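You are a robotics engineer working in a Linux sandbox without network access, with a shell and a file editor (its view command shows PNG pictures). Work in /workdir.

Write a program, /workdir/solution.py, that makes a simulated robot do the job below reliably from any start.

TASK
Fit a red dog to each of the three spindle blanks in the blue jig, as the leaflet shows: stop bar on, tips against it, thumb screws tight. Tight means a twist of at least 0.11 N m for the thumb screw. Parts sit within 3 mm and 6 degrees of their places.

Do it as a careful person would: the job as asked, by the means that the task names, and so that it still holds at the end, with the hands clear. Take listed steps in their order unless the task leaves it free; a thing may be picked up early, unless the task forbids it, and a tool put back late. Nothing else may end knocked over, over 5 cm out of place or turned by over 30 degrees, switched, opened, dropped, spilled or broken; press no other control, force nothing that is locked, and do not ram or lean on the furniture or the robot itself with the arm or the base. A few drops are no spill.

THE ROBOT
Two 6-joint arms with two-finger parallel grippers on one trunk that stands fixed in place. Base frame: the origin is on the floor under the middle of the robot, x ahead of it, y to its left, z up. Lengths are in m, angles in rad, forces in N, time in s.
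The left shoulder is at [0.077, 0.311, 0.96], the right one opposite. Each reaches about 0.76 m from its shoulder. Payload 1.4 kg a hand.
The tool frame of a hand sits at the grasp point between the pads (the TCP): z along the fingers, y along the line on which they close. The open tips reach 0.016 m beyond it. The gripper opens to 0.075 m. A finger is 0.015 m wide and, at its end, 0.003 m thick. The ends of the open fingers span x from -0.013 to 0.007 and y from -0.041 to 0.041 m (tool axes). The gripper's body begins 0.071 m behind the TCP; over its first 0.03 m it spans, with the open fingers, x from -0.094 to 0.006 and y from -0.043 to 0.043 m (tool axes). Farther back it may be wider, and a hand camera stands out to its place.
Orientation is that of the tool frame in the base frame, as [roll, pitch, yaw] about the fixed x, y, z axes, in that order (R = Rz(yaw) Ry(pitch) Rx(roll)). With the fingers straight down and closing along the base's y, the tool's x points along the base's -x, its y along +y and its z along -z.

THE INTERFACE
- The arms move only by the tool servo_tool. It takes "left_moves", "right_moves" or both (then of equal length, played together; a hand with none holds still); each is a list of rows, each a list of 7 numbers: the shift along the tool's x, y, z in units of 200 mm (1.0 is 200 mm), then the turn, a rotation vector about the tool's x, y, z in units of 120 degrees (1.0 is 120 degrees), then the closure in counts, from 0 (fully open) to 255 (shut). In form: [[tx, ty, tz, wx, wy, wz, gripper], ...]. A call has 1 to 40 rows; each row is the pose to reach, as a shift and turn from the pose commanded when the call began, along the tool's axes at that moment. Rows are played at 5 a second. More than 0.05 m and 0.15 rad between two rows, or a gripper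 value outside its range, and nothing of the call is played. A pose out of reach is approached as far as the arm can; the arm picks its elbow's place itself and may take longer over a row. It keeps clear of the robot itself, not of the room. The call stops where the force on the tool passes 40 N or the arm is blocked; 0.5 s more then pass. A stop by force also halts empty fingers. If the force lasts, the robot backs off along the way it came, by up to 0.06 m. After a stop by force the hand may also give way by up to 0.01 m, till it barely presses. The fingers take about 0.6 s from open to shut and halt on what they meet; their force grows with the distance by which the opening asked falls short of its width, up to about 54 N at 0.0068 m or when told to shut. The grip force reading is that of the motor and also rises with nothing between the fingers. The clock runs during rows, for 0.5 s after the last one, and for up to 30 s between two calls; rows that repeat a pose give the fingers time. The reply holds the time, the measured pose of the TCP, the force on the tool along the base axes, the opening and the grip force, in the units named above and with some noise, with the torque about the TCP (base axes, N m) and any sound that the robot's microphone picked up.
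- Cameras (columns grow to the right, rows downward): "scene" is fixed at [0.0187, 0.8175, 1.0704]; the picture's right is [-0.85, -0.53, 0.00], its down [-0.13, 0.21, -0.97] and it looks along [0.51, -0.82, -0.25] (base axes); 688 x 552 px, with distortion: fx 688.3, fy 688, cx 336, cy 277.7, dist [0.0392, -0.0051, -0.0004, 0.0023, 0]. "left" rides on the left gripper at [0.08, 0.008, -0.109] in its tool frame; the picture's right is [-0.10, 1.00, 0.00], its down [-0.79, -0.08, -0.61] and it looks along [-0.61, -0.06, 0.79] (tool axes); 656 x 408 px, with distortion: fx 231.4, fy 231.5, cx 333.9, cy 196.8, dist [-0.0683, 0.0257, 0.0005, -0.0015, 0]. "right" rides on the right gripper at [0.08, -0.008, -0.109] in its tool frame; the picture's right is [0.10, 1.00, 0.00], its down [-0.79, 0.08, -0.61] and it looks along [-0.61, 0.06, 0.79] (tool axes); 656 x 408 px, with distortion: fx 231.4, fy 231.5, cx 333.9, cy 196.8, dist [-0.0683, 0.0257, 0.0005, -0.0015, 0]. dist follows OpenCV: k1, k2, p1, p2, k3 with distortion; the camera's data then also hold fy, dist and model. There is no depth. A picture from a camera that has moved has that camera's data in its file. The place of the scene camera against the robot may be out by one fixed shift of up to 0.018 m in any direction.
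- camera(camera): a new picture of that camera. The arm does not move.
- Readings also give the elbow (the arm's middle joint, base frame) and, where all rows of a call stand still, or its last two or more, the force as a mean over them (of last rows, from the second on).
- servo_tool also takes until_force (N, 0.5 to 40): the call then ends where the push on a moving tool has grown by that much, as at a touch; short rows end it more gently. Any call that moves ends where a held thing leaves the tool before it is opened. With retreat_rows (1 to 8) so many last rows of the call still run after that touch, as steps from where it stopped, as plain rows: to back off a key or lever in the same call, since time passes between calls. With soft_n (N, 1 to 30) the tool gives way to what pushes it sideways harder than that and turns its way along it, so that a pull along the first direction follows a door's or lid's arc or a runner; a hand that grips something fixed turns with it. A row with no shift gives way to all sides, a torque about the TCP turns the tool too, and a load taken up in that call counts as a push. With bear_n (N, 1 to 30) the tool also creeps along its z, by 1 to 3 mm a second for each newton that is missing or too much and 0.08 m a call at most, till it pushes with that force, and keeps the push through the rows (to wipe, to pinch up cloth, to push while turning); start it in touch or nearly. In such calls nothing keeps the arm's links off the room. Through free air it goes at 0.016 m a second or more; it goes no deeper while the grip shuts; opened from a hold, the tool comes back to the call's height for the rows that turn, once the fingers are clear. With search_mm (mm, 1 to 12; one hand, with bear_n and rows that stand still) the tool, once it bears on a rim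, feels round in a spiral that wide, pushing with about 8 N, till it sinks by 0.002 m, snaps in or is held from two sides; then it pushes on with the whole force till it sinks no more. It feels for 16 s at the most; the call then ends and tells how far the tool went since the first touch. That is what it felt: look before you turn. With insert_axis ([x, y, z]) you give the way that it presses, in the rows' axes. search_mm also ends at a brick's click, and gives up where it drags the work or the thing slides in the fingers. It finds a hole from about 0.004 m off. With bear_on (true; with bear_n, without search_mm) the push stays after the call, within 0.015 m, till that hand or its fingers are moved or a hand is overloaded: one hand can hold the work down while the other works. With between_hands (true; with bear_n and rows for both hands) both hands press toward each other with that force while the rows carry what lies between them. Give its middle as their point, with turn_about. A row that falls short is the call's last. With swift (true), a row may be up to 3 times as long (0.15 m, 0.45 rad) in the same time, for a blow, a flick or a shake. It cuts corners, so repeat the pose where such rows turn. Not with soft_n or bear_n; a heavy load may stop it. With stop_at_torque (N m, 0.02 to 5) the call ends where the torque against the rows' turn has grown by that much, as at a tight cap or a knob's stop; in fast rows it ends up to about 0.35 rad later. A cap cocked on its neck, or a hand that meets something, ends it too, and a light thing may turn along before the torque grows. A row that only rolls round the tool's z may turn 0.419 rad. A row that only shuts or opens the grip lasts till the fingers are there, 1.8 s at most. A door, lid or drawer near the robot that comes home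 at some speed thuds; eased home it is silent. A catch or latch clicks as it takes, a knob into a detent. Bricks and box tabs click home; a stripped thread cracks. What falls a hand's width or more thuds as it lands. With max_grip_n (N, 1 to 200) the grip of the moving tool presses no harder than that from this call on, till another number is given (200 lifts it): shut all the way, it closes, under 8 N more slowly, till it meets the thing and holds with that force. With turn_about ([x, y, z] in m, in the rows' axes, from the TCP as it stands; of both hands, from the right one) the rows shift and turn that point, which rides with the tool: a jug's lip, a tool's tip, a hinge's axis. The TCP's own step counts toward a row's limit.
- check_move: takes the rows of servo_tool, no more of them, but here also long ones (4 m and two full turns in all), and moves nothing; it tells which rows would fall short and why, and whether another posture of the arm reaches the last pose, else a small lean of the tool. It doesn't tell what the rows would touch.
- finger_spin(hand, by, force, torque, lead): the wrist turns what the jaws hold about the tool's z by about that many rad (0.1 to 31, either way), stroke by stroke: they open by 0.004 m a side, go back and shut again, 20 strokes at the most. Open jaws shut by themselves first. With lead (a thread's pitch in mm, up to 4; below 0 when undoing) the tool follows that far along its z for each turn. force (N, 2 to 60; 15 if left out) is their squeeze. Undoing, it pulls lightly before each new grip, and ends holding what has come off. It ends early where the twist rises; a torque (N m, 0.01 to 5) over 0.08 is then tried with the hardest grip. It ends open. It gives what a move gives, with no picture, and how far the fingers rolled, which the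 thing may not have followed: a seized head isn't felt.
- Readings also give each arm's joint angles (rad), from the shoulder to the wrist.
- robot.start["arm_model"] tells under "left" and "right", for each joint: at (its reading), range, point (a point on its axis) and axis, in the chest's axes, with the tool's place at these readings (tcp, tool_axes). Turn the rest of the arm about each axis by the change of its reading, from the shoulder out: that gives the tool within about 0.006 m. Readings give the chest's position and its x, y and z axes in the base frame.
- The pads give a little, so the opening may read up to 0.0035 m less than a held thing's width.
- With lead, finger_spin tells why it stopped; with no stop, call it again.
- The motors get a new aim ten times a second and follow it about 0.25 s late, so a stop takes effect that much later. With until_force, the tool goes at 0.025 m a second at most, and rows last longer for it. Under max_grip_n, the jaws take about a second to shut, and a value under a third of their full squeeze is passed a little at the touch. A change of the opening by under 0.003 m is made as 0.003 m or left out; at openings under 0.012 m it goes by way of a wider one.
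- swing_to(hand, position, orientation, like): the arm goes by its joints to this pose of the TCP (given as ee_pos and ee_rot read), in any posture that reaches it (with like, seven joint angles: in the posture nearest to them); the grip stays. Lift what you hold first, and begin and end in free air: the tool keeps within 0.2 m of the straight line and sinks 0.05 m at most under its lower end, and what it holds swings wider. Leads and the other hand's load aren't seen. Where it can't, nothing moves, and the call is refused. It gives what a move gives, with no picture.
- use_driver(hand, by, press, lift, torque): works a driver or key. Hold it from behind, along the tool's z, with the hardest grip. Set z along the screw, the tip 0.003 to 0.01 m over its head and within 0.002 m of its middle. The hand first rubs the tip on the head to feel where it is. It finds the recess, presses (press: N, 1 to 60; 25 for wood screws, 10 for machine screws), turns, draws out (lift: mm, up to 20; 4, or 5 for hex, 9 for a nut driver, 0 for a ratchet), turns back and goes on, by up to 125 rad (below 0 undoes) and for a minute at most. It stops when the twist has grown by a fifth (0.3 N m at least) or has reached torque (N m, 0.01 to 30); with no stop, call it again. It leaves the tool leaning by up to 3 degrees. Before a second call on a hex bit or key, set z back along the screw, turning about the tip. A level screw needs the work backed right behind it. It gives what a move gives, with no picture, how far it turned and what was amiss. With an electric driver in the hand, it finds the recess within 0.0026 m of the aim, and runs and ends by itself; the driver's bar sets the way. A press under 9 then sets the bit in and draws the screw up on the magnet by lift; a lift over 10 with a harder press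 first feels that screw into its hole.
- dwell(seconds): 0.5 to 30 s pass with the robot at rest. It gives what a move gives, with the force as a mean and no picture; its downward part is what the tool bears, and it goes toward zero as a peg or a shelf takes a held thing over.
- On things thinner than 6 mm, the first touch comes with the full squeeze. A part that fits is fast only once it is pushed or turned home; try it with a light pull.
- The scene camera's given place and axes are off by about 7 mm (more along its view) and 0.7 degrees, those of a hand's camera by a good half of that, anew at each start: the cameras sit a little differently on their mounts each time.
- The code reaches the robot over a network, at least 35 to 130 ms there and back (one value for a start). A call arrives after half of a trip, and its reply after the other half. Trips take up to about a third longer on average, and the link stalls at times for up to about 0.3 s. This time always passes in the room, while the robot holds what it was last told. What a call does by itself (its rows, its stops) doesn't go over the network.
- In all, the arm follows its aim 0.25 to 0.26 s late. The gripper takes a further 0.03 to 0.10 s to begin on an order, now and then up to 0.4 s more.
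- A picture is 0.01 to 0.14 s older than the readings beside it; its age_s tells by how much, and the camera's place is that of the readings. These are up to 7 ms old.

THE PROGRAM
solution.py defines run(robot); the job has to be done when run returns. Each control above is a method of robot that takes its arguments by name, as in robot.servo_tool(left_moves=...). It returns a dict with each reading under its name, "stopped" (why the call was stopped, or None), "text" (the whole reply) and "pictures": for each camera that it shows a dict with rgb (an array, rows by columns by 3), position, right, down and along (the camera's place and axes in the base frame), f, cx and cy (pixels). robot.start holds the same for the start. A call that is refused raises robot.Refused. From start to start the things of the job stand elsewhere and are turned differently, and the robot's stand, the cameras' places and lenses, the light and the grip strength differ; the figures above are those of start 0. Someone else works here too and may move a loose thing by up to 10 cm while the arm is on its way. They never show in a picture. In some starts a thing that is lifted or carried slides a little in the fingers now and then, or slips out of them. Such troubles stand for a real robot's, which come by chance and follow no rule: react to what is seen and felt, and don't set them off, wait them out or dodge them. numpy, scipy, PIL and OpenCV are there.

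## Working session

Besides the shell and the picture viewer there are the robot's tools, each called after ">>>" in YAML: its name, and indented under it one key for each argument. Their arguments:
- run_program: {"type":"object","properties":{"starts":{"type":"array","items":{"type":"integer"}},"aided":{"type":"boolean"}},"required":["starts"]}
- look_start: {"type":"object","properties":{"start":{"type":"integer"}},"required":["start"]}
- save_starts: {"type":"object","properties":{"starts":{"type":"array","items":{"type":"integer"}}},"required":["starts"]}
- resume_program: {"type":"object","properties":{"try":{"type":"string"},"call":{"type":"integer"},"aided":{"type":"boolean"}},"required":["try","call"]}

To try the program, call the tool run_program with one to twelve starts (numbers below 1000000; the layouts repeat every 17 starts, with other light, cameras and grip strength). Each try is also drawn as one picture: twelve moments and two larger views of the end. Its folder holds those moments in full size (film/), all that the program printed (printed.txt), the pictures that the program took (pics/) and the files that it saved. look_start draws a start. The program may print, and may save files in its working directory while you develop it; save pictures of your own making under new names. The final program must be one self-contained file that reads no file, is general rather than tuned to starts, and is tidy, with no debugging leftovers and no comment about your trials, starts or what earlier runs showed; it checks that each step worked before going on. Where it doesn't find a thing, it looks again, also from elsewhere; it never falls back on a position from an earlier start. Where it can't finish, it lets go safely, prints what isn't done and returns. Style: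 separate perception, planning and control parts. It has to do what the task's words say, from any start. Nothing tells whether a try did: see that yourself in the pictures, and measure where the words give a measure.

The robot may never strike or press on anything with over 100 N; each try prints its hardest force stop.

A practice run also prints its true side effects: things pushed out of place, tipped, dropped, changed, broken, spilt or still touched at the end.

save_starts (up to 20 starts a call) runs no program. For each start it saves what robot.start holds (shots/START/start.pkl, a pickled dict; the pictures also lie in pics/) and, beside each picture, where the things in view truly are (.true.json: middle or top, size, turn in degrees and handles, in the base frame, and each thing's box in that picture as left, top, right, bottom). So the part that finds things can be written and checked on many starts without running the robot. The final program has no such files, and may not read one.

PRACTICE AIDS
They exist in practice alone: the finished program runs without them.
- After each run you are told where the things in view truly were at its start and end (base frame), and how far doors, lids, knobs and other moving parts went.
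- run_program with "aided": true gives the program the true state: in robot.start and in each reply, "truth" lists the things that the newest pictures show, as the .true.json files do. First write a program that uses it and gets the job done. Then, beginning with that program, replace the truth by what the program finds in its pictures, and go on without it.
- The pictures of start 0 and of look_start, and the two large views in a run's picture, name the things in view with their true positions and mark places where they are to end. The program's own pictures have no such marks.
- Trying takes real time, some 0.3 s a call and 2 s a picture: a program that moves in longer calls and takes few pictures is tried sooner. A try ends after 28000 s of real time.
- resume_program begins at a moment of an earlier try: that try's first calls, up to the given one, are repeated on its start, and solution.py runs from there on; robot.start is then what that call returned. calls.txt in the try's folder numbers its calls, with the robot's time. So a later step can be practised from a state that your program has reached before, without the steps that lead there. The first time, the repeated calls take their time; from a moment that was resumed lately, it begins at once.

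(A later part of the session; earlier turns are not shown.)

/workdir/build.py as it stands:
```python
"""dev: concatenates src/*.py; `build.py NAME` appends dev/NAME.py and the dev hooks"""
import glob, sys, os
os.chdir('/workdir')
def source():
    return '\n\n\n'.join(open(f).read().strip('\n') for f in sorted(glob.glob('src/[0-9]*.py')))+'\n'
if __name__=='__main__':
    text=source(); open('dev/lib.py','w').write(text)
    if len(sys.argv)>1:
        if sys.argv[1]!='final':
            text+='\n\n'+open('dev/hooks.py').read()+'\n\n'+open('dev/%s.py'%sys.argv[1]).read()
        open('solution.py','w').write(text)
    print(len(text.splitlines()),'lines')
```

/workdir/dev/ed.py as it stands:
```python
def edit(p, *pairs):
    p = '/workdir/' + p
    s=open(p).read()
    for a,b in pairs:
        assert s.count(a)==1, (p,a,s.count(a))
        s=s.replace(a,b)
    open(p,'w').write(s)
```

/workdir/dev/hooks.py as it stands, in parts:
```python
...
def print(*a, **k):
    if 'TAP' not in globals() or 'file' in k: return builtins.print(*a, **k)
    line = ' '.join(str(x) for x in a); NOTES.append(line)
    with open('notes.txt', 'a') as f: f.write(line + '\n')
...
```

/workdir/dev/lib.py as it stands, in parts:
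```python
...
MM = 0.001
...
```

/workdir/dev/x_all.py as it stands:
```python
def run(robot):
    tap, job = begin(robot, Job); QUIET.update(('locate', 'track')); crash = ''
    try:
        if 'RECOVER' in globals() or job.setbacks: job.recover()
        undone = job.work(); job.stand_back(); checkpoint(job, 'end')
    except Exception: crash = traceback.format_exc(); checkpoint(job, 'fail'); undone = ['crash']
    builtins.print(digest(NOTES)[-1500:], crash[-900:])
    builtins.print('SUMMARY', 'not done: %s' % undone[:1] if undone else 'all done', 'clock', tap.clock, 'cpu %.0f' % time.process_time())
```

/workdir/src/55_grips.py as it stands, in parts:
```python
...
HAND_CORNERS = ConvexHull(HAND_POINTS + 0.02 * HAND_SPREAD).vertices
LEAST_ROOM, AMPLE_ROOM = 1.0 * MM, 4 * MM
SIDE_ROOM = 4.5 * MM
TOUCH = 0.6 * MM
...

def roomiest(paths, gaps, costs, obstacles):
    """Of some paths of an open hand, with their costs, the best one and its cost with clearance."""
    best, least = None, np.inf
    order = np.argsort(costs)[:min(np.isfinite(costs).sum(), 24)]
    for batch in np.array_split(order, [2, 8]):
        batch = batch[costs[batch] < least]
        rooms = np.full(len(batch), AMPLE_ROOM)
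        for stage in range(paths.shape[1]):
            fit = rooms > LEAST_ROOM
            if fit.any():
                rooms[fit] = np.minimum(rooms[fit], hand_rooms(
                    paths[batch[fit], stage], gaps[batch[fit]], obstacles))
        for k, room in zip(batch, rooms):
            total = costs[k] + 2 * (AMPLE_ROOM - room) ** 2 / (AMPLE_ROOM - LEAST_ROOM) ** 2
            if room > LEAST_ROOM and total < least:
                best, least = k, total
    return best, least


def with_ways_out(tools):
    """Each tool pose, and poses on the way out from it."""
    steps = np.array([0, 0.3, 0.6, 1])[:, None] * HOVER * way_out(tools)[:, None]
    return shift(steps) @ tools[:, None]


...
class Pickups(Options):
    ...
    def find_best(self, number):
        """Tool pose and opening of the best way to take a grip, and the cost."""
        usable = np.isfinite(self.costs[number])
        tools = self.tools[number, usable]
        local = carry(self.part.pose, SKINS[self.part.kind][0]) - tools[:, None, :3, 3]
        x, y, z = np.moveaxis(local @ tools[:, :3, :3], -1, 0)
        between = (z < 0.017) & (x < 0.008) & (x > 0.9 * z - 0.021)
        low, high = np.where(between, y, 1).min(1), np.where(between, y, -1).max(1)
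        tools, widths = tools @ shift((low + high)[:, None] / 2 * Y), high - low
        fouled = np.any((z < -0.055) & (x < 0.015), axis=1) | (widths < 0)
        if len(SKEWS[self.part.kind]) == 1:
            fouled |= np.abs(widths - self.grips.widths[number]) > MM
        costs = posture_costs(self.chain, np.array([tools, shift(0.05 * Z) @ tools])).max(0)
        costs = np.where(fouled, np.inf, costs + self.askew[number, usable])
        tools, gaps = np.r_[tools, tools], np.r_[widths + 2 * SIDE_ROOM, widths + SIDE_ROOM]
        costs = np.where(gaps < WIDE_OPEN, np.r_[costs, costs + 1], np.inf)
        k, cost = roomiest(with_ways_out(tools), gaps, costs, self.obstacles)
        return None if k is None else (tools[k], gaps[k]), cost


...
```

```bash
cd /workdir; cat > /tmp/e3.py <<'E'
exec(open('/workdir/dev/ed.py').read())
edit('src/55_grips.py',
 ('''LEAST_ROOM, AMPLE_ROOM = 1.0 * MM, 4 * MM
''','''GRAZING, LEAST_ROOM, AMPLE_ROOM = -1.5 * MM, 1.0 * MM, 4 * MM
'''),
 ('def roomiest(paths, gaps, costs, obstacles):','def roomiest(paths, gaps, costs, obstacles, needed=LEAST_ROOM):'),
 ('fit = rooms > LEAST_ROOM','fit = rooms > needed'),
 ('''            total = costs[k] + 2 * (AMPLE_ROOM - room) ** 2 / (AMPLE_ROOM - LEAST_ROOM) ** 2
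            if room > LEAST_ROOM and total < least:''','''            total = costs[k] + 2 * ((AMPLE_ROOM - room) / (3 * MM)) ** 2 + 6 * (room < LEAST_ROOM)
            if room > needed and total < least:'''),
 ('k, cost = roomiest(with_ways_out(tools), gaps, costs, self.obstacles)','k, cost = roomiest(with_ways_out(tools), gaps, costs, self.obstacles, GRAZING)'))
edit('dev/x_all.py',("'cpu %.0f' % time.process_time())","'cpu %.0f' % time.process_time(), 'MB', __import__('resource').getrusage(0).ru_maxrss // 1024)"))
E
python3 /tmp/e3.py; python3 /tmp/v4.py | grep -v " 4\.[0-9] "; python3 build.py x_all
```

```text
0 6.461805683530861 0.0154 0.024400000000000026 [ 2.  20.5 -2.2] rpy [-90.   0. 180.] [531.8  86.2 781.2] rpy [-179.6   13.  -161.4] 22.484579405999998
[ 73. -40.  22.] [-0.66 -0.67  0.34] 10.7 0.0218
[-19. -42.  21.] [ 0.51 -0.86  0.  ] 12.8 0.0218
[-30. -26.  22.] [0.61 0.71 0.34] 5.3 0.0154
[ 20. -40.  21.] [-0.9   0.44  0.  ] 6.3 0.0154
2811 lines
```

>>> run_program:
  starts: [4,6,7,8,9,10]

```text
start 4: the program ran to its end; ended at 2211 s after 1158 calls; force stops 0; side effects: none; picture: runs/034_start4/film.png
truly, at the start (base frame, m): stop bar middle [0.65, 0.127, 0.761], turned 54.0 degrees; carrier dog middle [0.555, 0.176, 0.784], turned -89.0 degrees; spindle blank middle [0.451, -0.354, 0.77], turned 165.0 degrees; carrier dog middle [0.557, 0.116, 0.784], turned -89.0 degrees; spindle blank middle [0.501, -0.352, 0.77], turned 91.0 degrees; carrier dog middle [0.558, 0.057, 0.784], turned -89.0 degrees; spindle blank middle [0.551, -0.351, 0.77], turned 18.0 degrees; thumb screw middle [0.449, 0.158, 0.753], turned -127.0 degrees; thumb screw middle [0.386, 0.112, 0.751], turned -94.0 degrees; thumb screw middle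 [0.435, 0.046, 0.751], turned -143.0 degrees; blank board middle [0.501, -0.352, 0.755], turned -89.0 degrees; dog board middle [0.557, 0.116, 0.763], turned -89.0 degrees
truly, at the end (base frame, m): stop bar middle [0.54, -0.036, 0.795], turned 90.0 degrees; carrier dog middle [0.595, -0.062, 0.785], turned -92.0 degrees; spindle blank middle [0.485, -0.114, 0.798], turned 0.0 degrees; carrier dog middle [0.54, -0.062, 0.785], turned -93.0 degrees; spindle blank middle [0.595, -0.114, 0.798], turned 0.0 degrees; carrier dog middle [0.485, -0.062, 0.785], turned -93.0 degrees; spindle blank middle [0.54, -0.114, 0.798], turned 180.0 degrees; thumb screw middle [0.595, -0.062, 0.82], turned 10.0 degrees; thumb screw middle [0.54, -0.062, 0.82], turned 136.0 degrees; thumb screw middle [0.485, -0.062, 0.82], turned -173.0 degrees; blank board middle [0.501, -0.352, 0.755], turned -89.0 degrees
survey@64 . stop_bar@108 .. fdog@157 . mdog@202 . ndog@237 s-0.8 fblank@283 s-0.2 mblank@338 s-1.5 nblank@386 aside aside aside aside !![#504 servo_tool: stopped in row 4 (right hand): the held thing left the tool; the commanded pose is now the measured one] !!far thumb screw: the right arm was stopped@505
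 search !![#544 servo_tool: stopped in row 4 (right hand): the held thing left the tool; the commanded pose is now the measured one] !!far thumb screw: the right arm was stopped@545
 search aside !![#576 servo_tool: stopped in row 4 (right hand): the held thing left the tool; the commanded pose is now the measured one] !!far thumb screw: the right arm was stopped@577
 search !![#615 servo_tool: stopped in row 5 (left hand): the held thing left the tool; the commanded pose is now the measured one] !!far thumb screw: the left arm was stopped@616
 search . T0.05/0.01 T0.04/0.05 T0.04/0.07 T0.04/0.07 T0.29/0.3 fscrew@814 .. T0.28/0.31 mscrew@1000 . T0.22/0.22 nscrew@1157 end@1158 
SUMMARY all done clock 2211.3 cpu 303 MB 414

start 6: the program ran to its end; ended at 1916 s after 998 calls; force stops 0; side effects: none; picture: runs/034_start6/film.png
truly, at the start (base frame, m): stop bar middle [0.65, 0.254, 0.761], turned 9.0 degrees; carrier dog middle [0.572, 0.302, 0.784], turned -81.0 degrees; spindle blank middle [0.468, -0.206, 0.77], turned 154.0 degrees; carrier dog middle [0.581, 0.243, 0.784], turned -81.0 degrees; spindle blank middle [0.518, -0.215, 0.77], turned 80.0 degrees; carrier dog middle [0.59, 0.184, 0.784], turned -81.0 degrees; spindle blank middle [0.567, -0.223, 0.77], turned 7.0 degrees; thumb screw middle [0.407, 0.319, 0.751], turned -103.0 degrees; thumb screw middle [0.482, 0.248, 0.758], turned -80.0 degrees; thumb screw middle [0.374, 0.18, 0.751], turned 48.0 degrees; dog board middle [0.581, 0.243, 0.763], turned -81.0 degrees; blank board middle [0.518, -0.215, 0.755], turned -100.0 degrees
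truly, at the end (base frame, m): stop bar middle [0.54, 0.065, 0.795], turned 90.0 degrees; carrier dog middle [0.595, 0.038, 0.785], turned -93.0 degrees; spindle blank middle [0.595, -0.014, 0.798], turned 0.0 degrees; carrier dog middle [0.485, 0.038, 0.785], turned -93.0 degrees; spindle blank middle [0.54, -0.013, 0.798], turned 0.0 degrees; carrier dog middle [0.54, 0.038, 0.785], turned -93.0 degrees; spindle blank middle [0.485, -0.013, 0.798], turned -180.0 degrees; thumb screw middle [0.595, 0.038, 0.82], turned 137.0 degrees; thumb screw middle [0.485, 0.038, 0.82], turned 102.0 degrees; thumb screw middle [0.54, 0.038, 0.82], turned 107.0 degrees; blank board middle [0.518, -0.215, 0.755], turned -100.0 degrees; dog board middle [0.58, 0.24, 0.763], turned -81.0 degrees
survey@64 . stop_bar@108 . fdog@151 .. mdog@198 . ndog@239 s-0.2 fblank@295 s-0.8 mblank@348 s-0.5 nblank@403 aside ... T0.21/0.23 fscrew@656 .. T0.31/0.31 mscrew@816 aside . T0.25/0.24 nscrew@997 end@998 
SUMMARY all done clock 1916.5 cpu 262 MB 416

start 7: the program ran to its end; ended at 2391 s after 1218 calls; force stops 0; side effects: none; picture: runs/034_start7/film.png
truly, at the start (base frame, m): stop bar middle [0.705, 0.263, 0.751], turned 179.0 degrees; carrier dog middle [0.515, 0.311, 0.784], turned -81.0 degrees; spindle blank middle [0.528, -0.232, 0.77], turned 145.0 degrees; carrier dog middle [0.525, 0.252, 0.784], turned -81.0 degrees; spindle blank middle [0.575, -0.248, 0.77], turned 71.0 degrees; carrier dog middle [0.534, 0.192, 0.784], turned -81.0 degrees; spindle blank middle [0.623, -0.265, 0.77], turned -3.0 degrees; thumb screw middle [0.388, 0.303, 0.757], turned -177.0 degrees; thumb screw middle [0.481, 0.289, 0.758], turned 80.0 degrees;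 thumb screw middle [0.434, 0.118, 0.751], turned -116.0 degrees; dog board middle [0.525, 0.252, 0.763], turned -81.0 degrees
truly, at the end (base frame, m): stop bar middle [0.54, 0.065, 0.795], turned -90.0 degrees; carrier dog middle [0.485, 0.038, 0.785], turned -93.0 degrees; spindle blank middle [0.485, -0.013, 0.798], turned 0.0 degrees; carrier dog middle [0.595, 0.038, 0.785], turned -93.0 degrees; spindle blank middle [0.54, -0.015, 0.798], turned 0.0 degrees; carrier dog middle [0.54, 0.038, 0.785], turned -93.0 degrees; spindle blank middle [0.595, -0.014, 0.798], turned 0.0 degrees; thumb screw middle [0.54, 0.038, 0.82], turned -39.0 degrees; thumb screw middle [0.595, 0.038, 0.82], turned 177.0 degrees; thumb screw middle [0.485, 0.038, 0.82], turned 111.0 degrees; dog board middle [0.524, 0.252, 0.763], turned -81.0 degrees
survey@64 . stop_bar@108 . fdog@143 . mdog@182 . ndog@227 s-1.0 fblank@272 s-0.5 mblank@327 s0.2 nblank@379 aside aside . T0.08/-0.01 T0.19/0.15 T0.16/0.19 T0.13/0.15 T0.15/0.16 T0.2/0.2 fscrew@688 !!middle thumb screw: the jaws did not meet the screw as planned@714
 aside ... T0.07/0.05 T0.06/0 T0.04/0.03 T0.27/0.25 mscrew@938 aside . T0.14/0.13 T0.15/0.23 T0.16/0.21 T0.16/0.12 T0.15/0.15 T0.15/0.16 T0.13/0.19 T0.2/0.2 nscrew@1217 end@1218 
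SUMMARY all done clock 2391.2 cpu 318 MB 416

start 8: the program ran to its end; ended at 1067 s after 484 calls; force stops 0; side effects: none; picture: runs/034_start8/film.png
truly, at the start (base frame, m): stop bar middle [0.684, 0.22, 0.76], turned -104.0 degrees; carrier dog middle [0.572, 0.251, 0.784], turned -91.0 degrees; spindle blank middle [0.384, -0.269, 0.77], turned 140.0 degrees; carrier dog middle [0.571, 0.191, 0.784], turned -91.0 degrees; spindle blank middle [0.43, -0.29, 0.77], turned 66.0 degrees; carrier dog middle [0.571, 0.131, 0.784], turned -91.0 degrees; spindle blank middle [0.475, -0.31, 0.77], turned -7.0 degrees; thumb screw middle [0.424, 0.266, 0.751], turned -179.0 degrees; thumb screw middle [0.446, 0.229, 0.751], turned 152.0 degrees; thumb screw middle [0.498, 0.095, 0.758], turned 1.0 degrees; blank board middle [0.43, -0.29, 0.755], turned -114.0 degrees; dog board middle [0.571, 0.191, 0.763], turned -91.0 degrees
truly, at the end (base frame, m): stop bar middle [0.54, 0.014, 0.795], turned -89.0 degrees; carrier dog middle [0.595, -0.012, 0.785], turned -90.0 degrees; spindle blank middle [0.595, -0.063, 0.798], turned 0.0 degrees; carrier dog middle [0.54, -0.012, 0.785], turned -88.0 degrees; spindle blank middle [0.504, -0.222, 0.761], turned -131.0 degrees; carrier dog middle [0.485, -0.012, 0.785], turned -90.0 degrees; spindle blank middle [0.539, -0.156, 0.774], turned -154.0 degrees; thumb screw middle [0.424, 0.266, 0.751], turned -179.0 degrees; thumb screw middle [0.446, 0.229, 0.751], turned 152.0 degrees; thumb screw middle [0.497, 0.096, 0.758], turned 27.0 degrees; blank board middle [0.43, -0.29, 0.755], turned -114.0 degrees
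survey@64 . stop_bar@106 . fdog@143 . mdog@184 . ndog@219 !!far blank: no clear path@255
 s-1.0 fblank@280 !![#308 servo_tool: stopped in row 7 (right hand): the held thing left the tool; the commanded pose is now the measured one] !!middle blank: the right arm was stopped@309
 search !!middle blank: the blank is not where it was@332
 !!middle blank: the blank is not where it was@343
 !![#366 servo_tool: stopped in row 6 (right hand): the held thing left the tool; the commanded pose is now the measured one] !!middle blank: the right arm was stopped@367
 search !!middle blank: the blank is not where it was@385
 !!middle blank: the blank is not where it was@395
 !!middle blank: the blank is not where it was@408
 !!middle blank: the blank is not where it was@419
 !!middle blank: there is no way to grip the blank@429
 !!middle blank: the jaws did not meet the blank as planned@459
 !!middle blank: there is no way to grip the blank@471
 !!middle blank: the blank is not where it was@481
 end@484 
SUMMARY not done: ['middle blank'] clock 1067.1 cpu 357 MB 415

start 9: the program ran to its end; ended at 2319 s after 1222 calls; force stops 0; side effects: none; picture: runs/034_start9/film.png
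truly, at the start (base frame, m): stop bar middle [0.643, 0.318, 0.761], turned 0.0 degrees; carrier dog middle [0.574, 0.379, 0.784], turned -90.0 degrees; spindle blank middle [0.481, -0.14, 0.77], turned 147.0 degrees; carrier dog middle [0.573, 0.319, 0.784], turned -90.0 degrees; spindle blank middle [0.529, -0.154, 0.77], turned 74.0 degrees; carrier dog middle [0.573, 0.259, 0.784], turned -90.0 degrees; spindle blank middle [0.577, -0.168, 0.77], turned 0.0 degrees; thumb screw middle [0.501, 0.469, 0.751], turned 80.0 degrees; thumb screw middle [0.409, 0.325, 0.751], turned 142.0 degrees; thumb screw middle [0.409, 0.239, 0.751], turned 8.0 degrees; dog board middle [0.573, 0.319, 0.763], turned -90.0 degrees
truly, at the end (base frame, m): stop bar middle [0.54, 0.164, 0.795], turned 90.0 degrees; carrier dog middle [0.485, 0.138, 0.785], turned -93.0 degrees; spindle blank middle [0.595, 0.086, 0.798], turned 0.0 degrees; carrier dog middle [0.54, 0.138, 0.785], turned -93.0 degrees; spindle blank middle [0.54, 0.086, 0.798], turned 0.0 degrees; carrier dog middle [0.595, 0.138, 0.785], turned -93.0 degrees; spindle blank middle [0.485, 0.087, 0.798], turned 0.0 degrees; thumb screw middle [0.485, 0.138, 0.82], turned -148.0 degrees; thumb screw middle [0.54, 0.138, 0.82], turned -117.0 degrees; thumb screw middle [0.595, 0.138, 0.82], turned -174.0 degrees; dog board middle [0.573, 0.319, 0.763], turned -90.0 degrees
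survey@64 ..... !!stop bar: the bar does not go on the pins@135
 ..... !!stop bar: the bar does not go on the pins@185
 .. stop_bar@216 . fdog@255 . mdog@300 . ndog@341 !!far blank: the blank does not slide through the dog@379
 s-1.0 fblank@416 s-0.8 mblank@473 s-0.2 nblank@519 . T0.24/0.21 fscrew@699 . T0.21/0.23 mscrew@859 aside aside ..... !!near thumb screw: the screw does not find its hole@992
 aside aside . T0.12/0.11 T0.19/0.14 T0.15/0.13 T0.21/0.21 nscrew@1221 end@1222 
SUMMARY all done clock 2319.1 cpu 292 MB 419

start 10: the program ran to its end; ended at 2203 s after 1147 calls; force stops 0; side effects: none; picture: runs/034_start10/film.png
truly, at the start (base frame, m): stop bar middle [0.687, 0.291, 0.76], turned -48.0 degrees; carrier dog middle [0.576, 0.326, 0.784], turned -96.0 degrees; spindle blank middle [0.514, -0.235, 0.77], turned 151.0 degrees; carrier dog middle [0.57, 0.266, 0.784], turned -96.0 degrees; spindle blank middle [0.563, -0.245, 0.77], turned 78.0 degrees; carrier dog middle [0.564, 0.207, 0.784], turned -96.0 degrees; spindle blank middle [0.612, -0.256, 0.77], turned 4.0 degrees; thumb screw middle [0.548, 0.341, 0.758], turned 31.0 degrees; thumb screw middle [0.41, 0.196, 0.751], turned -172.0 degrees; thumb screw middle [0.477, 0.183, 0.758], turned -10.0 degrees; blank board middle [0.563, -0.245, 0.755], turned -102.0 degrees; dog board middle [0.57, 0.266, 0.763], turned -96.0 degrees
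truly, at the end (base frame, m): stop bar middle [0.54, 0.065, 0.795], turned -90.0 degrees; carrier dog middle [0.485, 0.038, 0.785], turned -93.0 degrees; spindle blank middle [0.485, -0.013, 0.798], turned -180.0 degrees; carrier dog middle [0.595, 0.038, 0.785], turned -93.0 degrees; spindle blank middle [0.595, -0.013, 0.798], turned 0.0 degrees; carrier dog middle [0.54, 0.038, 0.785], turned -93.0 degrees; spindle blank middle [0.54, -0.014, 0.798], turned 0.0 degrees; thumb screw middle [0.54, 0.038, 0.82], turned 113.0 degrees; thumb screw middle [0.485, 0.038, 0.82], turned -117.0 degrees; thumb screw middle [0.595, 0.038, 0.82], turned 174.0 degrees; dog board middle [0.571, 0.267, 0.763], turned -96.0 degrees; blank board middle [0.563, -0.245, 0.755], turned -102.0 degrees
survey@64 . stop_bar@108 . fdog@153 . mdog@188 . ndog@223 s-0.8 fblank@269 s-0.5 mblank@324 !![#350 servo_tool: stopped in row 7 (right hand): the held thing left the tool; the commanded pose is now the measured one] !!near blank: the right arm was stopped@351
 search s-0.5 nblank@412 . T0.37/0.22 fscrew@598 !!middle thumb screw: the jaws did not meet the screw as planned@624
 aside ..... !!middle thumb screw: the screw does not find its hole@731
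 .. T0.01/0 T0/0.03 T0.16/0.15 T0.3/0.23 mscrew@897 aside aside aside . T0/0.14 T0.25/0.23 nscrew@1146 end@1147 
SUMMARY all done clock 2203.1 cpu 328 MB 412
```

```bash
cd /workdir; awk '/near_dog/{p=1} p' runs/034_start8/notes.txt | cut -c1-190 | head -120
```

```text
checkpoint 219 near_dog clock 403.9 cpu 110
#227 adopt blank 0.8261 437 [ 378.9 -278.8  770.2] rpy [ -43.3   90.  -158.7]
#227 plan right 0.4431 True [ 4.7  0.  -8.2] rpy [180. -72. 180.] (0.06 0.45 2.17 0.38 1.3 -1.04)
#238 approach rot [-0.02 -0.02 -0.16] mm [-0.56 -0.43 -1.16]
#239 gap 0.007 0.008 rot [-0.07 -0.36 -0.21] mm [ 0.89 -0.98 -0.69]
#241 hold ((0.91 134) (0.79 135) (0.91 134) (0.7 138)) rot [-0.1  -0.56 -0.31] mm [ 0.18 -0.14 -1.65]
#250 slid rot [0.61 0.08 0.7 ] mm [-1.1   4.25 -0.12] [-0.7 -1.9  0.5]
#255 confirm blank True rot [ 0.   -0.   -0.06] mm [ 0.22  2.52 -0.02]
#255 push right 0.08038
far blank: no clear path
checkpoint 255 setback clock 472.3 cpu 132
#267 adopt blank 0.7684 380 [596.6 -83.3 798.1] rpy [-89.9 -72.  178.1]
#267 push right 0.08038
#272 pushed rot [-1.16  0.01 -0.51] mm [0.73 1.92 0.97] [-1.5 -1.7  0.8]
#280 short -0.001
checkpoint 280 far_blank clock 539.4 cpu 144
#287 adopt blank 0.7381 439 [ 469.6 -321.1  770.3] rpy [  -9.6   90.  -125. ]
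#287 plan right 0.3106 True [ 4.7  0.  -8.2] rpy [180. -72. 180.] (-0.05 0.72 1.7 0.62 1.28 -1.16)
#304 approach rot [-0.09  0.1  -0.35] mm [-0.53 -2.04 -1.76]
#305 gap 0.0069 0.008 rot [-0.09  0.1  -0.35] mm [-0.63 -2.04 -1.76]
#307 hold ((0.76 137) (0.74 139) (0.8 138) (0.67 139)) rot [-0.05  0.07 -0.16] mm [-0.47  0.07  1.33]
   [#308 servo_tool: stopped in row 7 (right hand): the held thing left the tool; the commanded pose is now the measured one]
middle blank: the right arm was stopped
checkpoint 309 setback clock 586.6 cpu 151
#313 search blank [ 0.53 -0.12]
#320 adopt blank 0.003103 132 [ 373.9 -298.8  774.4] rpy [-177.8   82.7   62. ]
#320 adopt blank 0.003083 94 [ 458.8 -335.8  771.4] rpy [-178.8   86.6 -117.5]
#320 adopt blank 0.4013 385 [ 541.5 -157.3  777.3] rpy [179.6  88.4  72.4]
#320 adopt blank 0.479 322 [ 535.  -160.4  764.7] rpy [-0.2 87.3 96.5]
#327 adopt blank 0.458 380 [ 534.3 -160.8  759.6] rpy [180.   89.8  96.6]
#327 plan right 1.482 True [11.1  0.  -6.5] rpy [180. -78. 180.] (0.32 0.96 1.26 0.78 1.38 -1.36)
middle blank: the blank is not where it was
checkpoint 332 setback clock 656.8 cpu 185
#343 adopt blank 0.2583 362 [ 533.  -170.6  762.4] rpy [179.5  88.4  84.6]
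#343 adopt blank 0.002756 107 [ 371.4 -294.2  771.6] rpy [-179.1   86.3 -115.3]
#343 adopt blank 0.8582 179 [ 424.2 -302.   767.2] rpy [   1.1   89.1 -114.3]
#343 adopt blank 0.002049 224 [ 466.1 -318.2  780.3] rpy [-0.8 81.9 65.8]
#343 adopt blank 0.5546 346 [ 534.8 -157.9  786.6] rpy [-179.4   90.    73.3]
middle blank: the blank is not where it was
checkpoint 343 setback clock 679.9 cpu 196
#353 adopt blank 0.7683 427 [ 424.4 -300.2  770. ] rpy [167.1  89.9  51.7]
#353 plan right 0.9781 True [ 8.   0.  -7.8] rpy [  0. -90.   0.] (0.12 0.69 1.76 0.7 1.57 -1.01)
#362 approach rot [-0.06 -0.01 -0.04] mm [-0.   -1.    0.38]
#363 gap 0.0067 0.008 rot [ 0.05  0.19 -0.1 ] mm [-0.69 -0.97  0.1 ]
#365 hold ((0.95 148) (0.85 141) (0.81 144) (0.56 135)) rot [-0.    1.2  -0.02] mm [ 0.68  0.07 -1.43]
   [#366 servo_tool: stopped in row 6 (right hand): the held thing left the tool; the commanded pose is now the measured one]
middle blank: the right arm was stopped
checkpoint 367 setback clock 732.8 cpu 210
#371 search blank [ 0.52 -0.16]
#378 adopt blank 0.005539 62 [ 379.4 -282.9  773. ] rpy [   0.6   89.  -115.3]
#378 adopt blank 0.007044 50 [ 422.6 -309.2  774.9] rpy [ 179.6   88.9 -115. ]
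#378 adopt blank 0.4156 124 [ 472.2 -317.2  769.9] rpy [-179.2   89.4 -112.5]
#378 adopt blank 0.4099 404 [ 506.1 -176.5  808.8] rpy [  -0.7   88.8 -118.9]
#378 adopt blank 0.6541 332 [ 500.  -233.   763.5] rpy [  1.9  81.8 -97.7]
#385 adopt blank 0.371 408 [ 542.9 -158.5  777.4] rpy [179.5  89.6  47.8]
#385 adopt blank 0.002305 138 [ 380.5 -285.   772.3] rpy [ 1.1 82.1 63.5]
#385 adopt blank 0.006649 87 [ 419.5 -315.6  770. ] rpy [  -1.    85.6 -111.8]
#385 adopt blank 0.2017 62 [ 464.3 -334.3  768. ] rpy [-1.  85.9 65.6]
#385 adopt blank 0.3522 359 [ 525.8 -119.6  815.1] rpy [-179.6   89.8 -174.2]
#385 adopt blank 0.3792 395 [ 544.1 -159.2  776.5] rpy [179.4  88.9  48.8]
#385 adopt blank 0.4723 233 [547.5 -51.6 799. ] rpy [ 2.3 83.2 -2.6]
middle blank: the blank is not where it was
checkpoint 385 setback clock 772.9 cpu 234
#395 adopt blank 0.3767 439 [ 499.8 -234.   763.9] rpy [  2.8  80.4 -97.8]
#395 adopt blank 0.004577 67 [ 390.2 -254.   772. ] rpy [   1.    88.5 -115.6]
#395 adopt blank 0.004225 133 [ 445.4 -282.   775.5] rpy [ 175.8   86.  -111.1]
#395 adopt blank 0.2364 255 [ 478.9 -297.1  770.7] rpy [-179.4   86.8 -116. ]
#395 adopt blank 0.3582 284 [ 539.9 -123.2  795.5] rpy [  -1.4   89.2 -172.9]
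#395 adopt blank 0.4803 240 [543.6 -93.4 798.5] rpy [-173.7   85.7  -42.2]
#395 adopt blank 0.3707 400 [ 521.8 -214.2  770.8] rpy [-179.7   88.8 -114.4]
#395 adopt blank 0.6409 248 [ 540.3 -147.5  782.8] rpy [-0.1 88.5 72.5]
middle blank: the blank is not where it was
checkpoint 395 setback clock 801.1 cpu 251
#405 adopt blank 0.4757 247 [ 528.7 -143.8  800.8] rpy [178.5  88.2  68. ]
#405 adopt blank 0 0 [ 391.7 -251.   770. ] rpy [   0.4   90.  -115.1]
#405 adopt blank 0 0 [ 436.9 -272.5  770. ] rpy [   0.4   90.  -115.1]
#405 adopt blank 0 0 [ 482. -294.  770.] rpy [   0.4   90.  -115.1]
#405 adopt screw 0.8793 174 [493.   85.7 761.3] rpy [  2.1  69.8 180. ]
#405 adopt blank 0.52 225 [ 498.2 -117.5  826.8] rpy [177.9  89.9  -3.8]
#405 plan right 0.2994 False [3.9 0.  2.1] rpy [180. -54. 180.] (0.2 0.78 1.54 0.45 1.02 -0.9)
middle blank: the blank is not where it was
checkpoint 408 setback clock 865.0 cpu 285
#419 adopt blank 0.3305 438 [ 534.6 -122.8  829.8] rpy [-179.5   88.   179.5]
#419 adopt blank 0.002075 161 [ 374.2 -292.2  766.5] rpy [179.8  86.6  65.2]
#419 adopt blank 0.00248 192 [ 416.6 -309.2  774.1] rpy [ 0.7 89.6 64.4]
#419 adopt blank 0.2107 161 [ 473.9 -328.9  765.6] rpy [-2.5 84.5 67.2]
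#419 adopt blank 0.3104 280 [ 503.  -164.   800.3] rpy [179.8  89.3  54.6]
#419 adopt blank 0.4026 229 [ 546.3 -163.   762.3] rpy [177.3  84.3  75.1]
#419 adopt blank 0.532 245 [541.6 -52.1 797. ] rpy [-179.5   89.6  179.4]
#419 adopt blank 0.6444 392 [ 761.  -167.1  745.2] rpy [-1.3 88.  84.9]
middle blank: the blank is not where it was
checkpoint 419 setback clock 886.5 cpu 302
#429 adopt blank 0.7075 318 [ 752.3 -214.9  749.1] rpy [  2.9  89.6 -94.3]
middle blank: there is no way to grip the blank
checkpoint 429 setback clock 918.9 cpu 316
#439 adopt blank 0.4997 305 [544.4 -52.2 796.2] rpy [179.9  88.8 178.9]
#439 plan left 0.9156 True [ -6.5   0.  -14.8] rpy [ 0. 48.  0.] (0.7 0.98 1.21 0.32 1.92 0.61)
#457 approach rot [ 5.75 -0.47  2.66] mm [ 5.58 28.2   5.61]
#458 gap 0.0117 0.008 rot [ 6.1  -0.57  2.85] mm [ 5.41 29.49  5.54]
middle blank: the jaws did not meet the blank as planned
checkpoint 459 setback clock 991.2 cpu 326
#471 adopt blank 0.7197 371 [ 759.2 -172.9  749. ] rpy [-178.8   89.   -96.4]
middle blank: there is no way to grip the blank
checkpoint 471 setback clock 1014.3 cpu 341
#481 adopt blank 0.4121 307 [541.8 -51.2 797.9] rpy [ 0.  89.2  0.4]
#481 adopt blank 0.004576 81 [ 370.9 -296.   766.7] rpy [-179.5   88.2   64.6]
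#481 adopt blank 0.001853 131 [ 419.2 -313.6  765.2] rpy [-0.2 85.8 65.1]
#481 adopt blank 0.2128 139 [ 474.3 -317.7  766. ] rpy [-0.6 84.6 64.8]
#481 adopt blank 0.4333 377 [543.4 -52.7 797.3] rpy [  0.8  89.9 179.1]
#481 adopt blank 0.3063 434 [558.  -72.5 830.7] rpy [-5.  90.  -6.8]
#481 adopt blank 0.2899 418 [567.2 -74.1 832.8] rpy [149.6  90.  147.9]
#481 adopt blank 0.468 50 [148.8 114.1 748.6] rpy [ 2.1 85.6 -7.5]
middle blank: the blank is not where it was
checkpoint 481 setback clock 1049.5 cpu 356
checkpoint 484 end clock 1067.1 cpu 357
```

View /workdir/runs/034_start8/film.png

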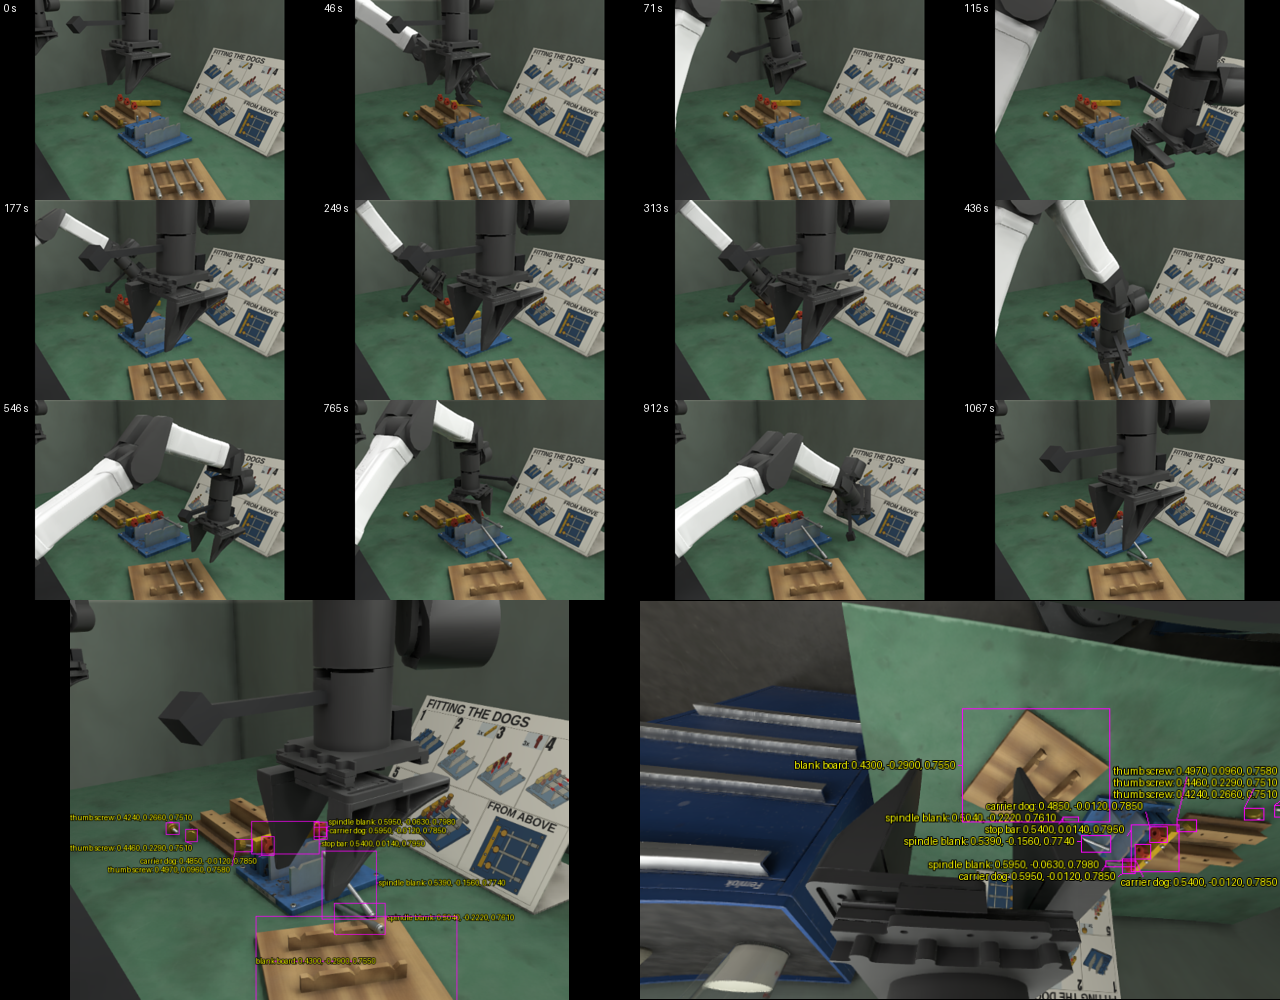

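```bash
cd /workdir; for d in runs/034_*; do echo $d $(stat -c %y $d/solution.py | cut -c12-19) $(stat -c %y $d/ck_64* | cut -c12-19) $(stat -c %y $d/ck_*end.pkl | cut -c12-19) $(stat -c %y $d/film.png | cut -c12-19) pics $(ls $d/pics/*.png | wc -l); done; for d in runs/033_*; do echo $d $(stat -c %y $d/solution.py | cut -c12-19) $(stat -c %y $d/ck_64* | cut -c12-19) $(stat -c %y $d/ck_*end.pkl | cut -c12-19) $(stat -c %y $d/film.png | cut -c12-19); done; awk '/near_blank/{p=1} p' runs/034_start4/notes.txt | cut -c1-170 | head -75
```

```text
runs/034_start10 00:22:54 00:32:18 02:46:12 00:00:00 pics 254
runs/034_start4 00:23:40 00:31:15 02:38:36 00:00:00 pics 250
runs/034_start6 00:22:55 00:32:09 02:27:29 00:00:00 pics 225
runs/034_start7 00:22:54 00:32:22 02:59:30 00:00:00 pics 244
runs/034_start8 00:22:53 00:31:44 01:29:43 00:00:00 pics 118
runs/034_start9 00:23:38 00:32:13 02:47:55 00:00:00 pics 296
runs/033_start0 21:39:45 21:46:08 22:10:56 00:00:00
runs/033_start1 21:39:47 22:42:24 21:46:03 23:19:02 00:00:00
runs/033_start2 21:39:47 21:46:19 00:07:31 00:00:00
runs/033_start3 21:39:47 21:46:12 23:20:52 00:00:00
checkpoint 386 near_blank clock 686.4 cpu 156
#394 adopt screw 0.7819 353 [433.2 154.9 751.5] rpy [175.7  85.8 -29.3]
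#394 plan right 4.303 True [9.4 0.  6. ] rpy [180. -48. 180.] (1.04 1.29 0.78 0.78 2.34 1.43)
#412 approach rot [ 0.09 -0.19 -0.16] mm [ 0.85 -0.78  1.49]
#413 gap 0.0204 0.0218 rot [ 0.05 -0.23 -0.16] mm [ 0.95 -0.99  1.4 ]
#415 hold ((0.98 54) (0.99 73) (0.87 55) (0.98 54)) rot [ 0.32 12.23 -0.2 ] mm [-2.41 -0.08  4.65]
#415 aside
#427 adopt screw 0.5149 369 [335.9 -79.6 749.8] rpy [179.7  85.6 -45. ]
#427 plan right 1.137 True [-6.6  0.   6.2] rpy [180.  54. 180.] (1.08 0.89 1.83 0.66 2.2 -1.21)
#444 approach rot [-0.07  0.17  0.6 ] mm [-1.67  3.2   8.71]
#445 gap 0.0207 0.0218 rot [-0.11  0.13  0.6 ] mm [-1.57  3.1   8.71]
#447 hold ((0.85 132) (0.89 134) (0.91 132) (0.94 124)) rot [-0.31 -5.08  0.44] mm [-2.   -0.33  0.65]
#447 aside
#459 adopt screw 0.7323 381 [335.  -81.7 752.3] rpy [  0.   69.7 135. ]
#459 plan right 0.8792 True [-6.2  0.   3.3] rpy [180.  66. 180.] (0.83 0.63 1.99 0.55 1.62 -1.52)
#476 approach rot [-0.26 -0.24  0.16] mm [-0.5   0.59  2.42]
#477 gap 0.0204 0.0218 rot [-0.23 -0.28  0.16] mm [-0.58  1.17  2.61]
#479 hold ((0.79 132) (0.69 126) (0.5 121) (0.83 134)) rot [ 0.62  3.91 -1.66] mm [ 0.53 -0.32 -0.95]
#479 aside
#491 adopt screw 0.7937 378 [332.8 -79.2 752. ] rpy [ -3.8  89.1 128.3]
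#491 plan right 2.055 True [7.5 0.  5.2] rpy [180. -48. 180.] (0.91 0.7 1.9 0.71 2.26 1.8)
#500 approach rot [-0.    0.03 -0.25] mm [ 0.07 -0.44 -0.48]
#501 gap 0.0207 0.0218 rot [-0.1  -0.04 -0.24] mm [-0.   -0.34 -0.46]
#503 hold ((0.78 55) (1 74) (1 76) (1 41)) rot [-0.45 20.3  -0.38] mm [0.04 0.14 4.53]
#503 aside
   [#504 servo_tool: stopped in row 4 (right hand): the held thing left the tool; the commanded pose is now the measured one]
far thumb screw: the right arm was stopped
checkpoint 505 setback clock 895.2 cpu 205
#509 search screw [ 0.33 -0.07]
#516 adopt screw 0.8423 317 [325.5 -94.2 752.1] rpy [ -0.7  69.5 150. ]
#523 adopt screw 0.7905 367 [326.  -93.6 752.3] rpy [ -0.1  69.5 150. ]
#523 plan right 1.256 True [-3.8  0.   5.9] rpy [180.  36. 180.] (1.06 0.65 2.23 0.23 2.11 -1.61)
#540 approach rot [-0.5  -0.33  0.16] mm [-1.03  0.09  1.72]
#541 gap 0.0207 0.0218 rot [-0.27 -0.5   0.06] mm [-0.26  0.18  1.67]
#543 hold ((0.96 102) (0.96 100) (0.95 102) (0.7 129)) rot [ 0.67 -0.27 -0.48] mm [ 0.39 -0.34 -0.45]
   [#544 servo_tool: stopped in row 4 (right hand): the held thing left the tool; the commanded pose is now the measured one]
far thumb screw: the right arm was stopped
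checkpoint 545 setback clock 948.9 cpu 213
#549 search screw [ 0.36 -0.07]
#556 adopt screw 0.8357 140 [391.3 104.5 751.9] rpy [ -7.1  89.2 -11.7]
#556 adopt screw 0.8119 202 [320.5 -54.3 745.7] rpy [2.4 1.7 0. ]
#563 adopt screw 0.808 349 [320.1 -54.7 747. ] rpy [179.3   0.1 180. ]
#563 plan right 2.37 False [  7.2   0.  -30.1] rpy [  0. -54.   0.] (0.43 0.53 2.28 0.05 0.65 -1.2)
#572 approach rot [-0.04 -0.    0.09] mm [ 0.67  0.54 -0.2 ]
#573 gap 0.0044 0.005 rot [0.01 0.07 0.07] mm [ 0.57  0.36 -0.09]
#575 hold ((0.78 153) (0.66 163) (0.81 157) (0.58 158)) rot [ 0.07 -0.36 -0.1 ] mm [ 0.58 -0.13 -0.56]
#575 aside
   [#576 servo_tool: stopped in row 4 (right hand): the held thing left the tool; the commanded pose is now the measured one]
far thumb screw: the right arm was stopped
checkpoint 577 setback clock 1013.6 cpu 232
#581 search screw [ 0.35 -0.11]
#588 adopt screw 0.8239 318 [305.1 -77.7 751.4] rpy [-13.7  89.8  -1.6]
#596 adopt screw 0.7233 365 [391.  104.7 752. ] rpy [-3.3 88.8 -7.8]
#596 plan left 2.938 True [-7.8  0.   4.7] rpy [180.  66. 180.] (0.41 1.24 0.93 1.34 1.34 0.26)
#613 approach rot [ 0.25 -0.11  0.21] mm [2.38 2.12 5.83]
#614 gap 0.0207 0.0218 rot [ 0.12 -0.26  0.25] mm [3.25 1.81 6.23]
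   [#615 servo_tool: stopped in row 5 (left hand): the held thing left the tool; the commanded pose is now the measured one]
far thumb screw: the left arm was stopped
checkpoint 616 setback clock 1080.7 cpu 241
#620 search screw [0.4  0.11]
#627 adopt screw 0.7729 361 [383.3 102.9 753. ] rpy [ 8.  73.1  0.7]
#635 adopt screw 0.6224 381 [304.5 -77.5 752. ] rpy [-172.    89.6 -159.7]
#635 plan right 1.135 True [-6.2  0.   3.3] rpy [180.  66. 180.] (0.61 1.05 1.34 1.17 1.4 0.36)
#652 approach rot [-0.27  0.64  0.16] mm [-2.44 -0.22  1.74]
#653 gap 0.0207 0.0218 rot [-0.27  0.64  0.16] mm [-2.64 -0.22  1.74]
#655 hold ((0.75 131) (0.67 127) (0.6 131) (0.5 127)) rot [-0.3   0.52  0.68] mm [0.42 0.18 0.24]
#664 tip miss [ 2.84 -2.68 -6.  ] [-0.92 -0.4   0.  ] (0.65 0.89 1.53 -0.09 2.58 0.76)
#670 confirm screw True rot [-0.18 -1.13 -0.  ] mm [ 0.04 -0.32 -0.19]
#670 strokes right 12.55 20
#678 stroke 8 20 0.0211 (0.03) [-1.8 -2.7 -0.1]
#682 depth 7.716
#684 stroke 8 20 0.0211 (0.05) [-1.3 -1.2  1.1]
#688 depth 7.96
#690 stroke 8 20 0.0211 (0.02) [-2.9 -1.8  2.3]
#694 depth 8.326
```

```bash
cd /workdir; python3 - <<'E'
import glob,os,re,numpy as np
for d in ('034_start4','034_start6','034_start8','034_start7','033_start1','033_start2','031_start5','030_start0'):
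    calls={}
    for l in open('runs/%s/calls.txt'%d):
        w=l.split()
        if w and w[0].isdigit(): calls[int(w[0])]=(float(w[1]),w[3])
    out=[];prev=None
    for f in sorted(glob.glob('runs/%s/ck_*.pkl'%d),key=os.path.getmtime):
        n=int(f.split('ck_')[1].split('_')[0]); t=os.path.getmtime(f)
        if 'setback' in f or n not in calls: continue
        if prev: out.append('%s %dc %dp %ds %dR(%.1f)'%(f.split('ck_')[1].split('_',1)[1][:8],n-prev[0],sum(calls[k][1]=='camera' for k in range(prev[0]+1,n+1)),calls[n][0]-calls[prev[0]][0],t-prev[1],(t-prev[1])/(calls[n][0]-calls[prev[0]][0]+1e-3)))
        else: out.append('first %dc %ds %dR'%(n,calls[n][0],t-os.path.getmtime('runs/%s/solution.py'%d)))
        prev=(n,t)
    print(d,' | '.join(out),'\n')
E
nproc; free -m
```

```text
034_start4 first 64c 118s 455R | stop_bar 44c 11p 94s 354R(3.8) | far_dog. 49c 15p 74s 400R(5.4) | middle_d 45c 11p 70s 266R(3.8) | near_dog 35c 11p 57s 271R(4.7) | far_blan 46c 12p 92s 334R(3.6) | middle_b 55c 12p 94s 355R(3.8) | near_bla 48c 12p 85s 332R(3.9) | far_thum 428c 75p 764s 2442R(3.2) | middle_t 186c 39p 407s 1559R(3.8) | near_thu 157c 31p 348s 1310R(3.8) | end.pkl 1c 0p 4s 12R(2.9) 

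034_start6 first 64c 129s 553R | stop_bar 44c 11p 103s 422R(4.1) | far_dog. 43c 11p 74s 354R(4.8) | middle_d 47c 15p 74s 307R(4.1) | near_dog 41c 11p 69s 331R(4.8) | far_blan 56c 12p 95s 386R(4.1) | middle_b 53c 12p 95s 377R(4.0) | near_bla 55c 12p 100s 388R(3.9) | far_thum 253c 51p 460s 1467R(3.2) | middle_t 160c 35p 337s 1494R(4.4) | near_thu 181c 34p 373s 1380R(3.7) | end.pkl 1c 0p 3s 9R(2.3) 

034_start8 first 64c 124s 530R | stop_bar 42c 11p 91s 360R(3.9) | far_dog. 37c 11p 62s 356R(5.7) | middle_d 41c 11p 64s 274R(4.2) | near_dog 35c 11p 59s 285R(4.8) | far_blan 61c 14p 135s 521R(3.8) | end.pkl 204c 39p 527s 1681R(3.2) 

034_start7 first 64c 136s 568R | stop_bar 44c 11p 109s 438R(4.0) | far_dog. 35c 11p 65s 353R(5.4) | middle_d 39c 11p 66s 301R(4.5) | near_dog 45c 11p 72s 338R(4.7) | far_blan 45c 12p 83s 338R(4.0) | middle_b 55c 12p 102s 406R(4.0) | near_bla 52c 12p 97s 371R(3.8) | far_thum 309c 52p 581s 1966R(3.4) | middle_t 250c 47p 495s 1942R(3.9) | near_thu 279c 44p 574s 2358R(4.1) | end.pkl 1c 0p 4s 11R(3.0) 

033_start1 first 64c 121s 376R | stop_bar 33c 11p 77s 214R(2.8) | far_dog. 35c 11p 59s 194R(3.2) | middle_d 35c 11p 62s 215R(3.5) | near_dog 49c 15p 78s 315R(4.0) | far_blan 66c 14p 125s 307R(2.5) | middle_b 55c 12p 104s 220R(2.1) | near_bla 55c 12p 102s 250R(2.4) | far_thum 257c 46p 498s 1663R(3.3) | middle_t 248c 46p 486s 1339R(2.8) | near_thu 165c 35p 360s 850R(2.4) | end.pkl 1c 0p 4s 7R(1.7) 

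033_start2 first 64c 127s 391R | stop_bar 102c 40p 172s 433R(2.5) | far_dog. 54c 15p 88s 334R(3.8) | middle_d 45c 11p 74s 239R(3.2) | near_dog 53c 15p 87s 307R(3.5) | far_blan 88c 17p 178s 419R(2.3) | middle_b 55c 12p 107s 326R(3.0) | near_bla 55c 12p 106s 289R(2.7) | far_thum 283c 53p 645s 2180R(3.4) | middle_t 220c 41p 555s 1579R(2.8) | end.pkl 83c 18p 404s 2361R(5.8) 

031_start5 first 566c 1180s 3468R | middle_t 65c 27p 94s 316R(3.4) | tighteni 107c 18p 259s 769R(3.0) | near_thu 125c 43p 226s 950R(4.2) | tighteni 117c 18p 266s 1093R(4.1) | end.pkl 1c 0p 3s 9R(2.8) 

030_start0 first 64c 124s 475R | stop_bar 38c 15p 88s 291R(3.3) | far_dog. 34c 11p 59s 307R(5.2) | middle_d 34c 11p 64s 290R(4.5) | near_dog 34c 11p 62s 279R(4.5) | far_blan 34c 11p 65s 235R(3.6) | middle_b 34c 11p 70s 257R(3.7) | end.pkl 122c 32p 278s 982R(3.5) 

2
               total        used        free      shared  buff/cache   available
Mem:            3984         342        3585          13         294        3641
Swap:              0           0           0
```

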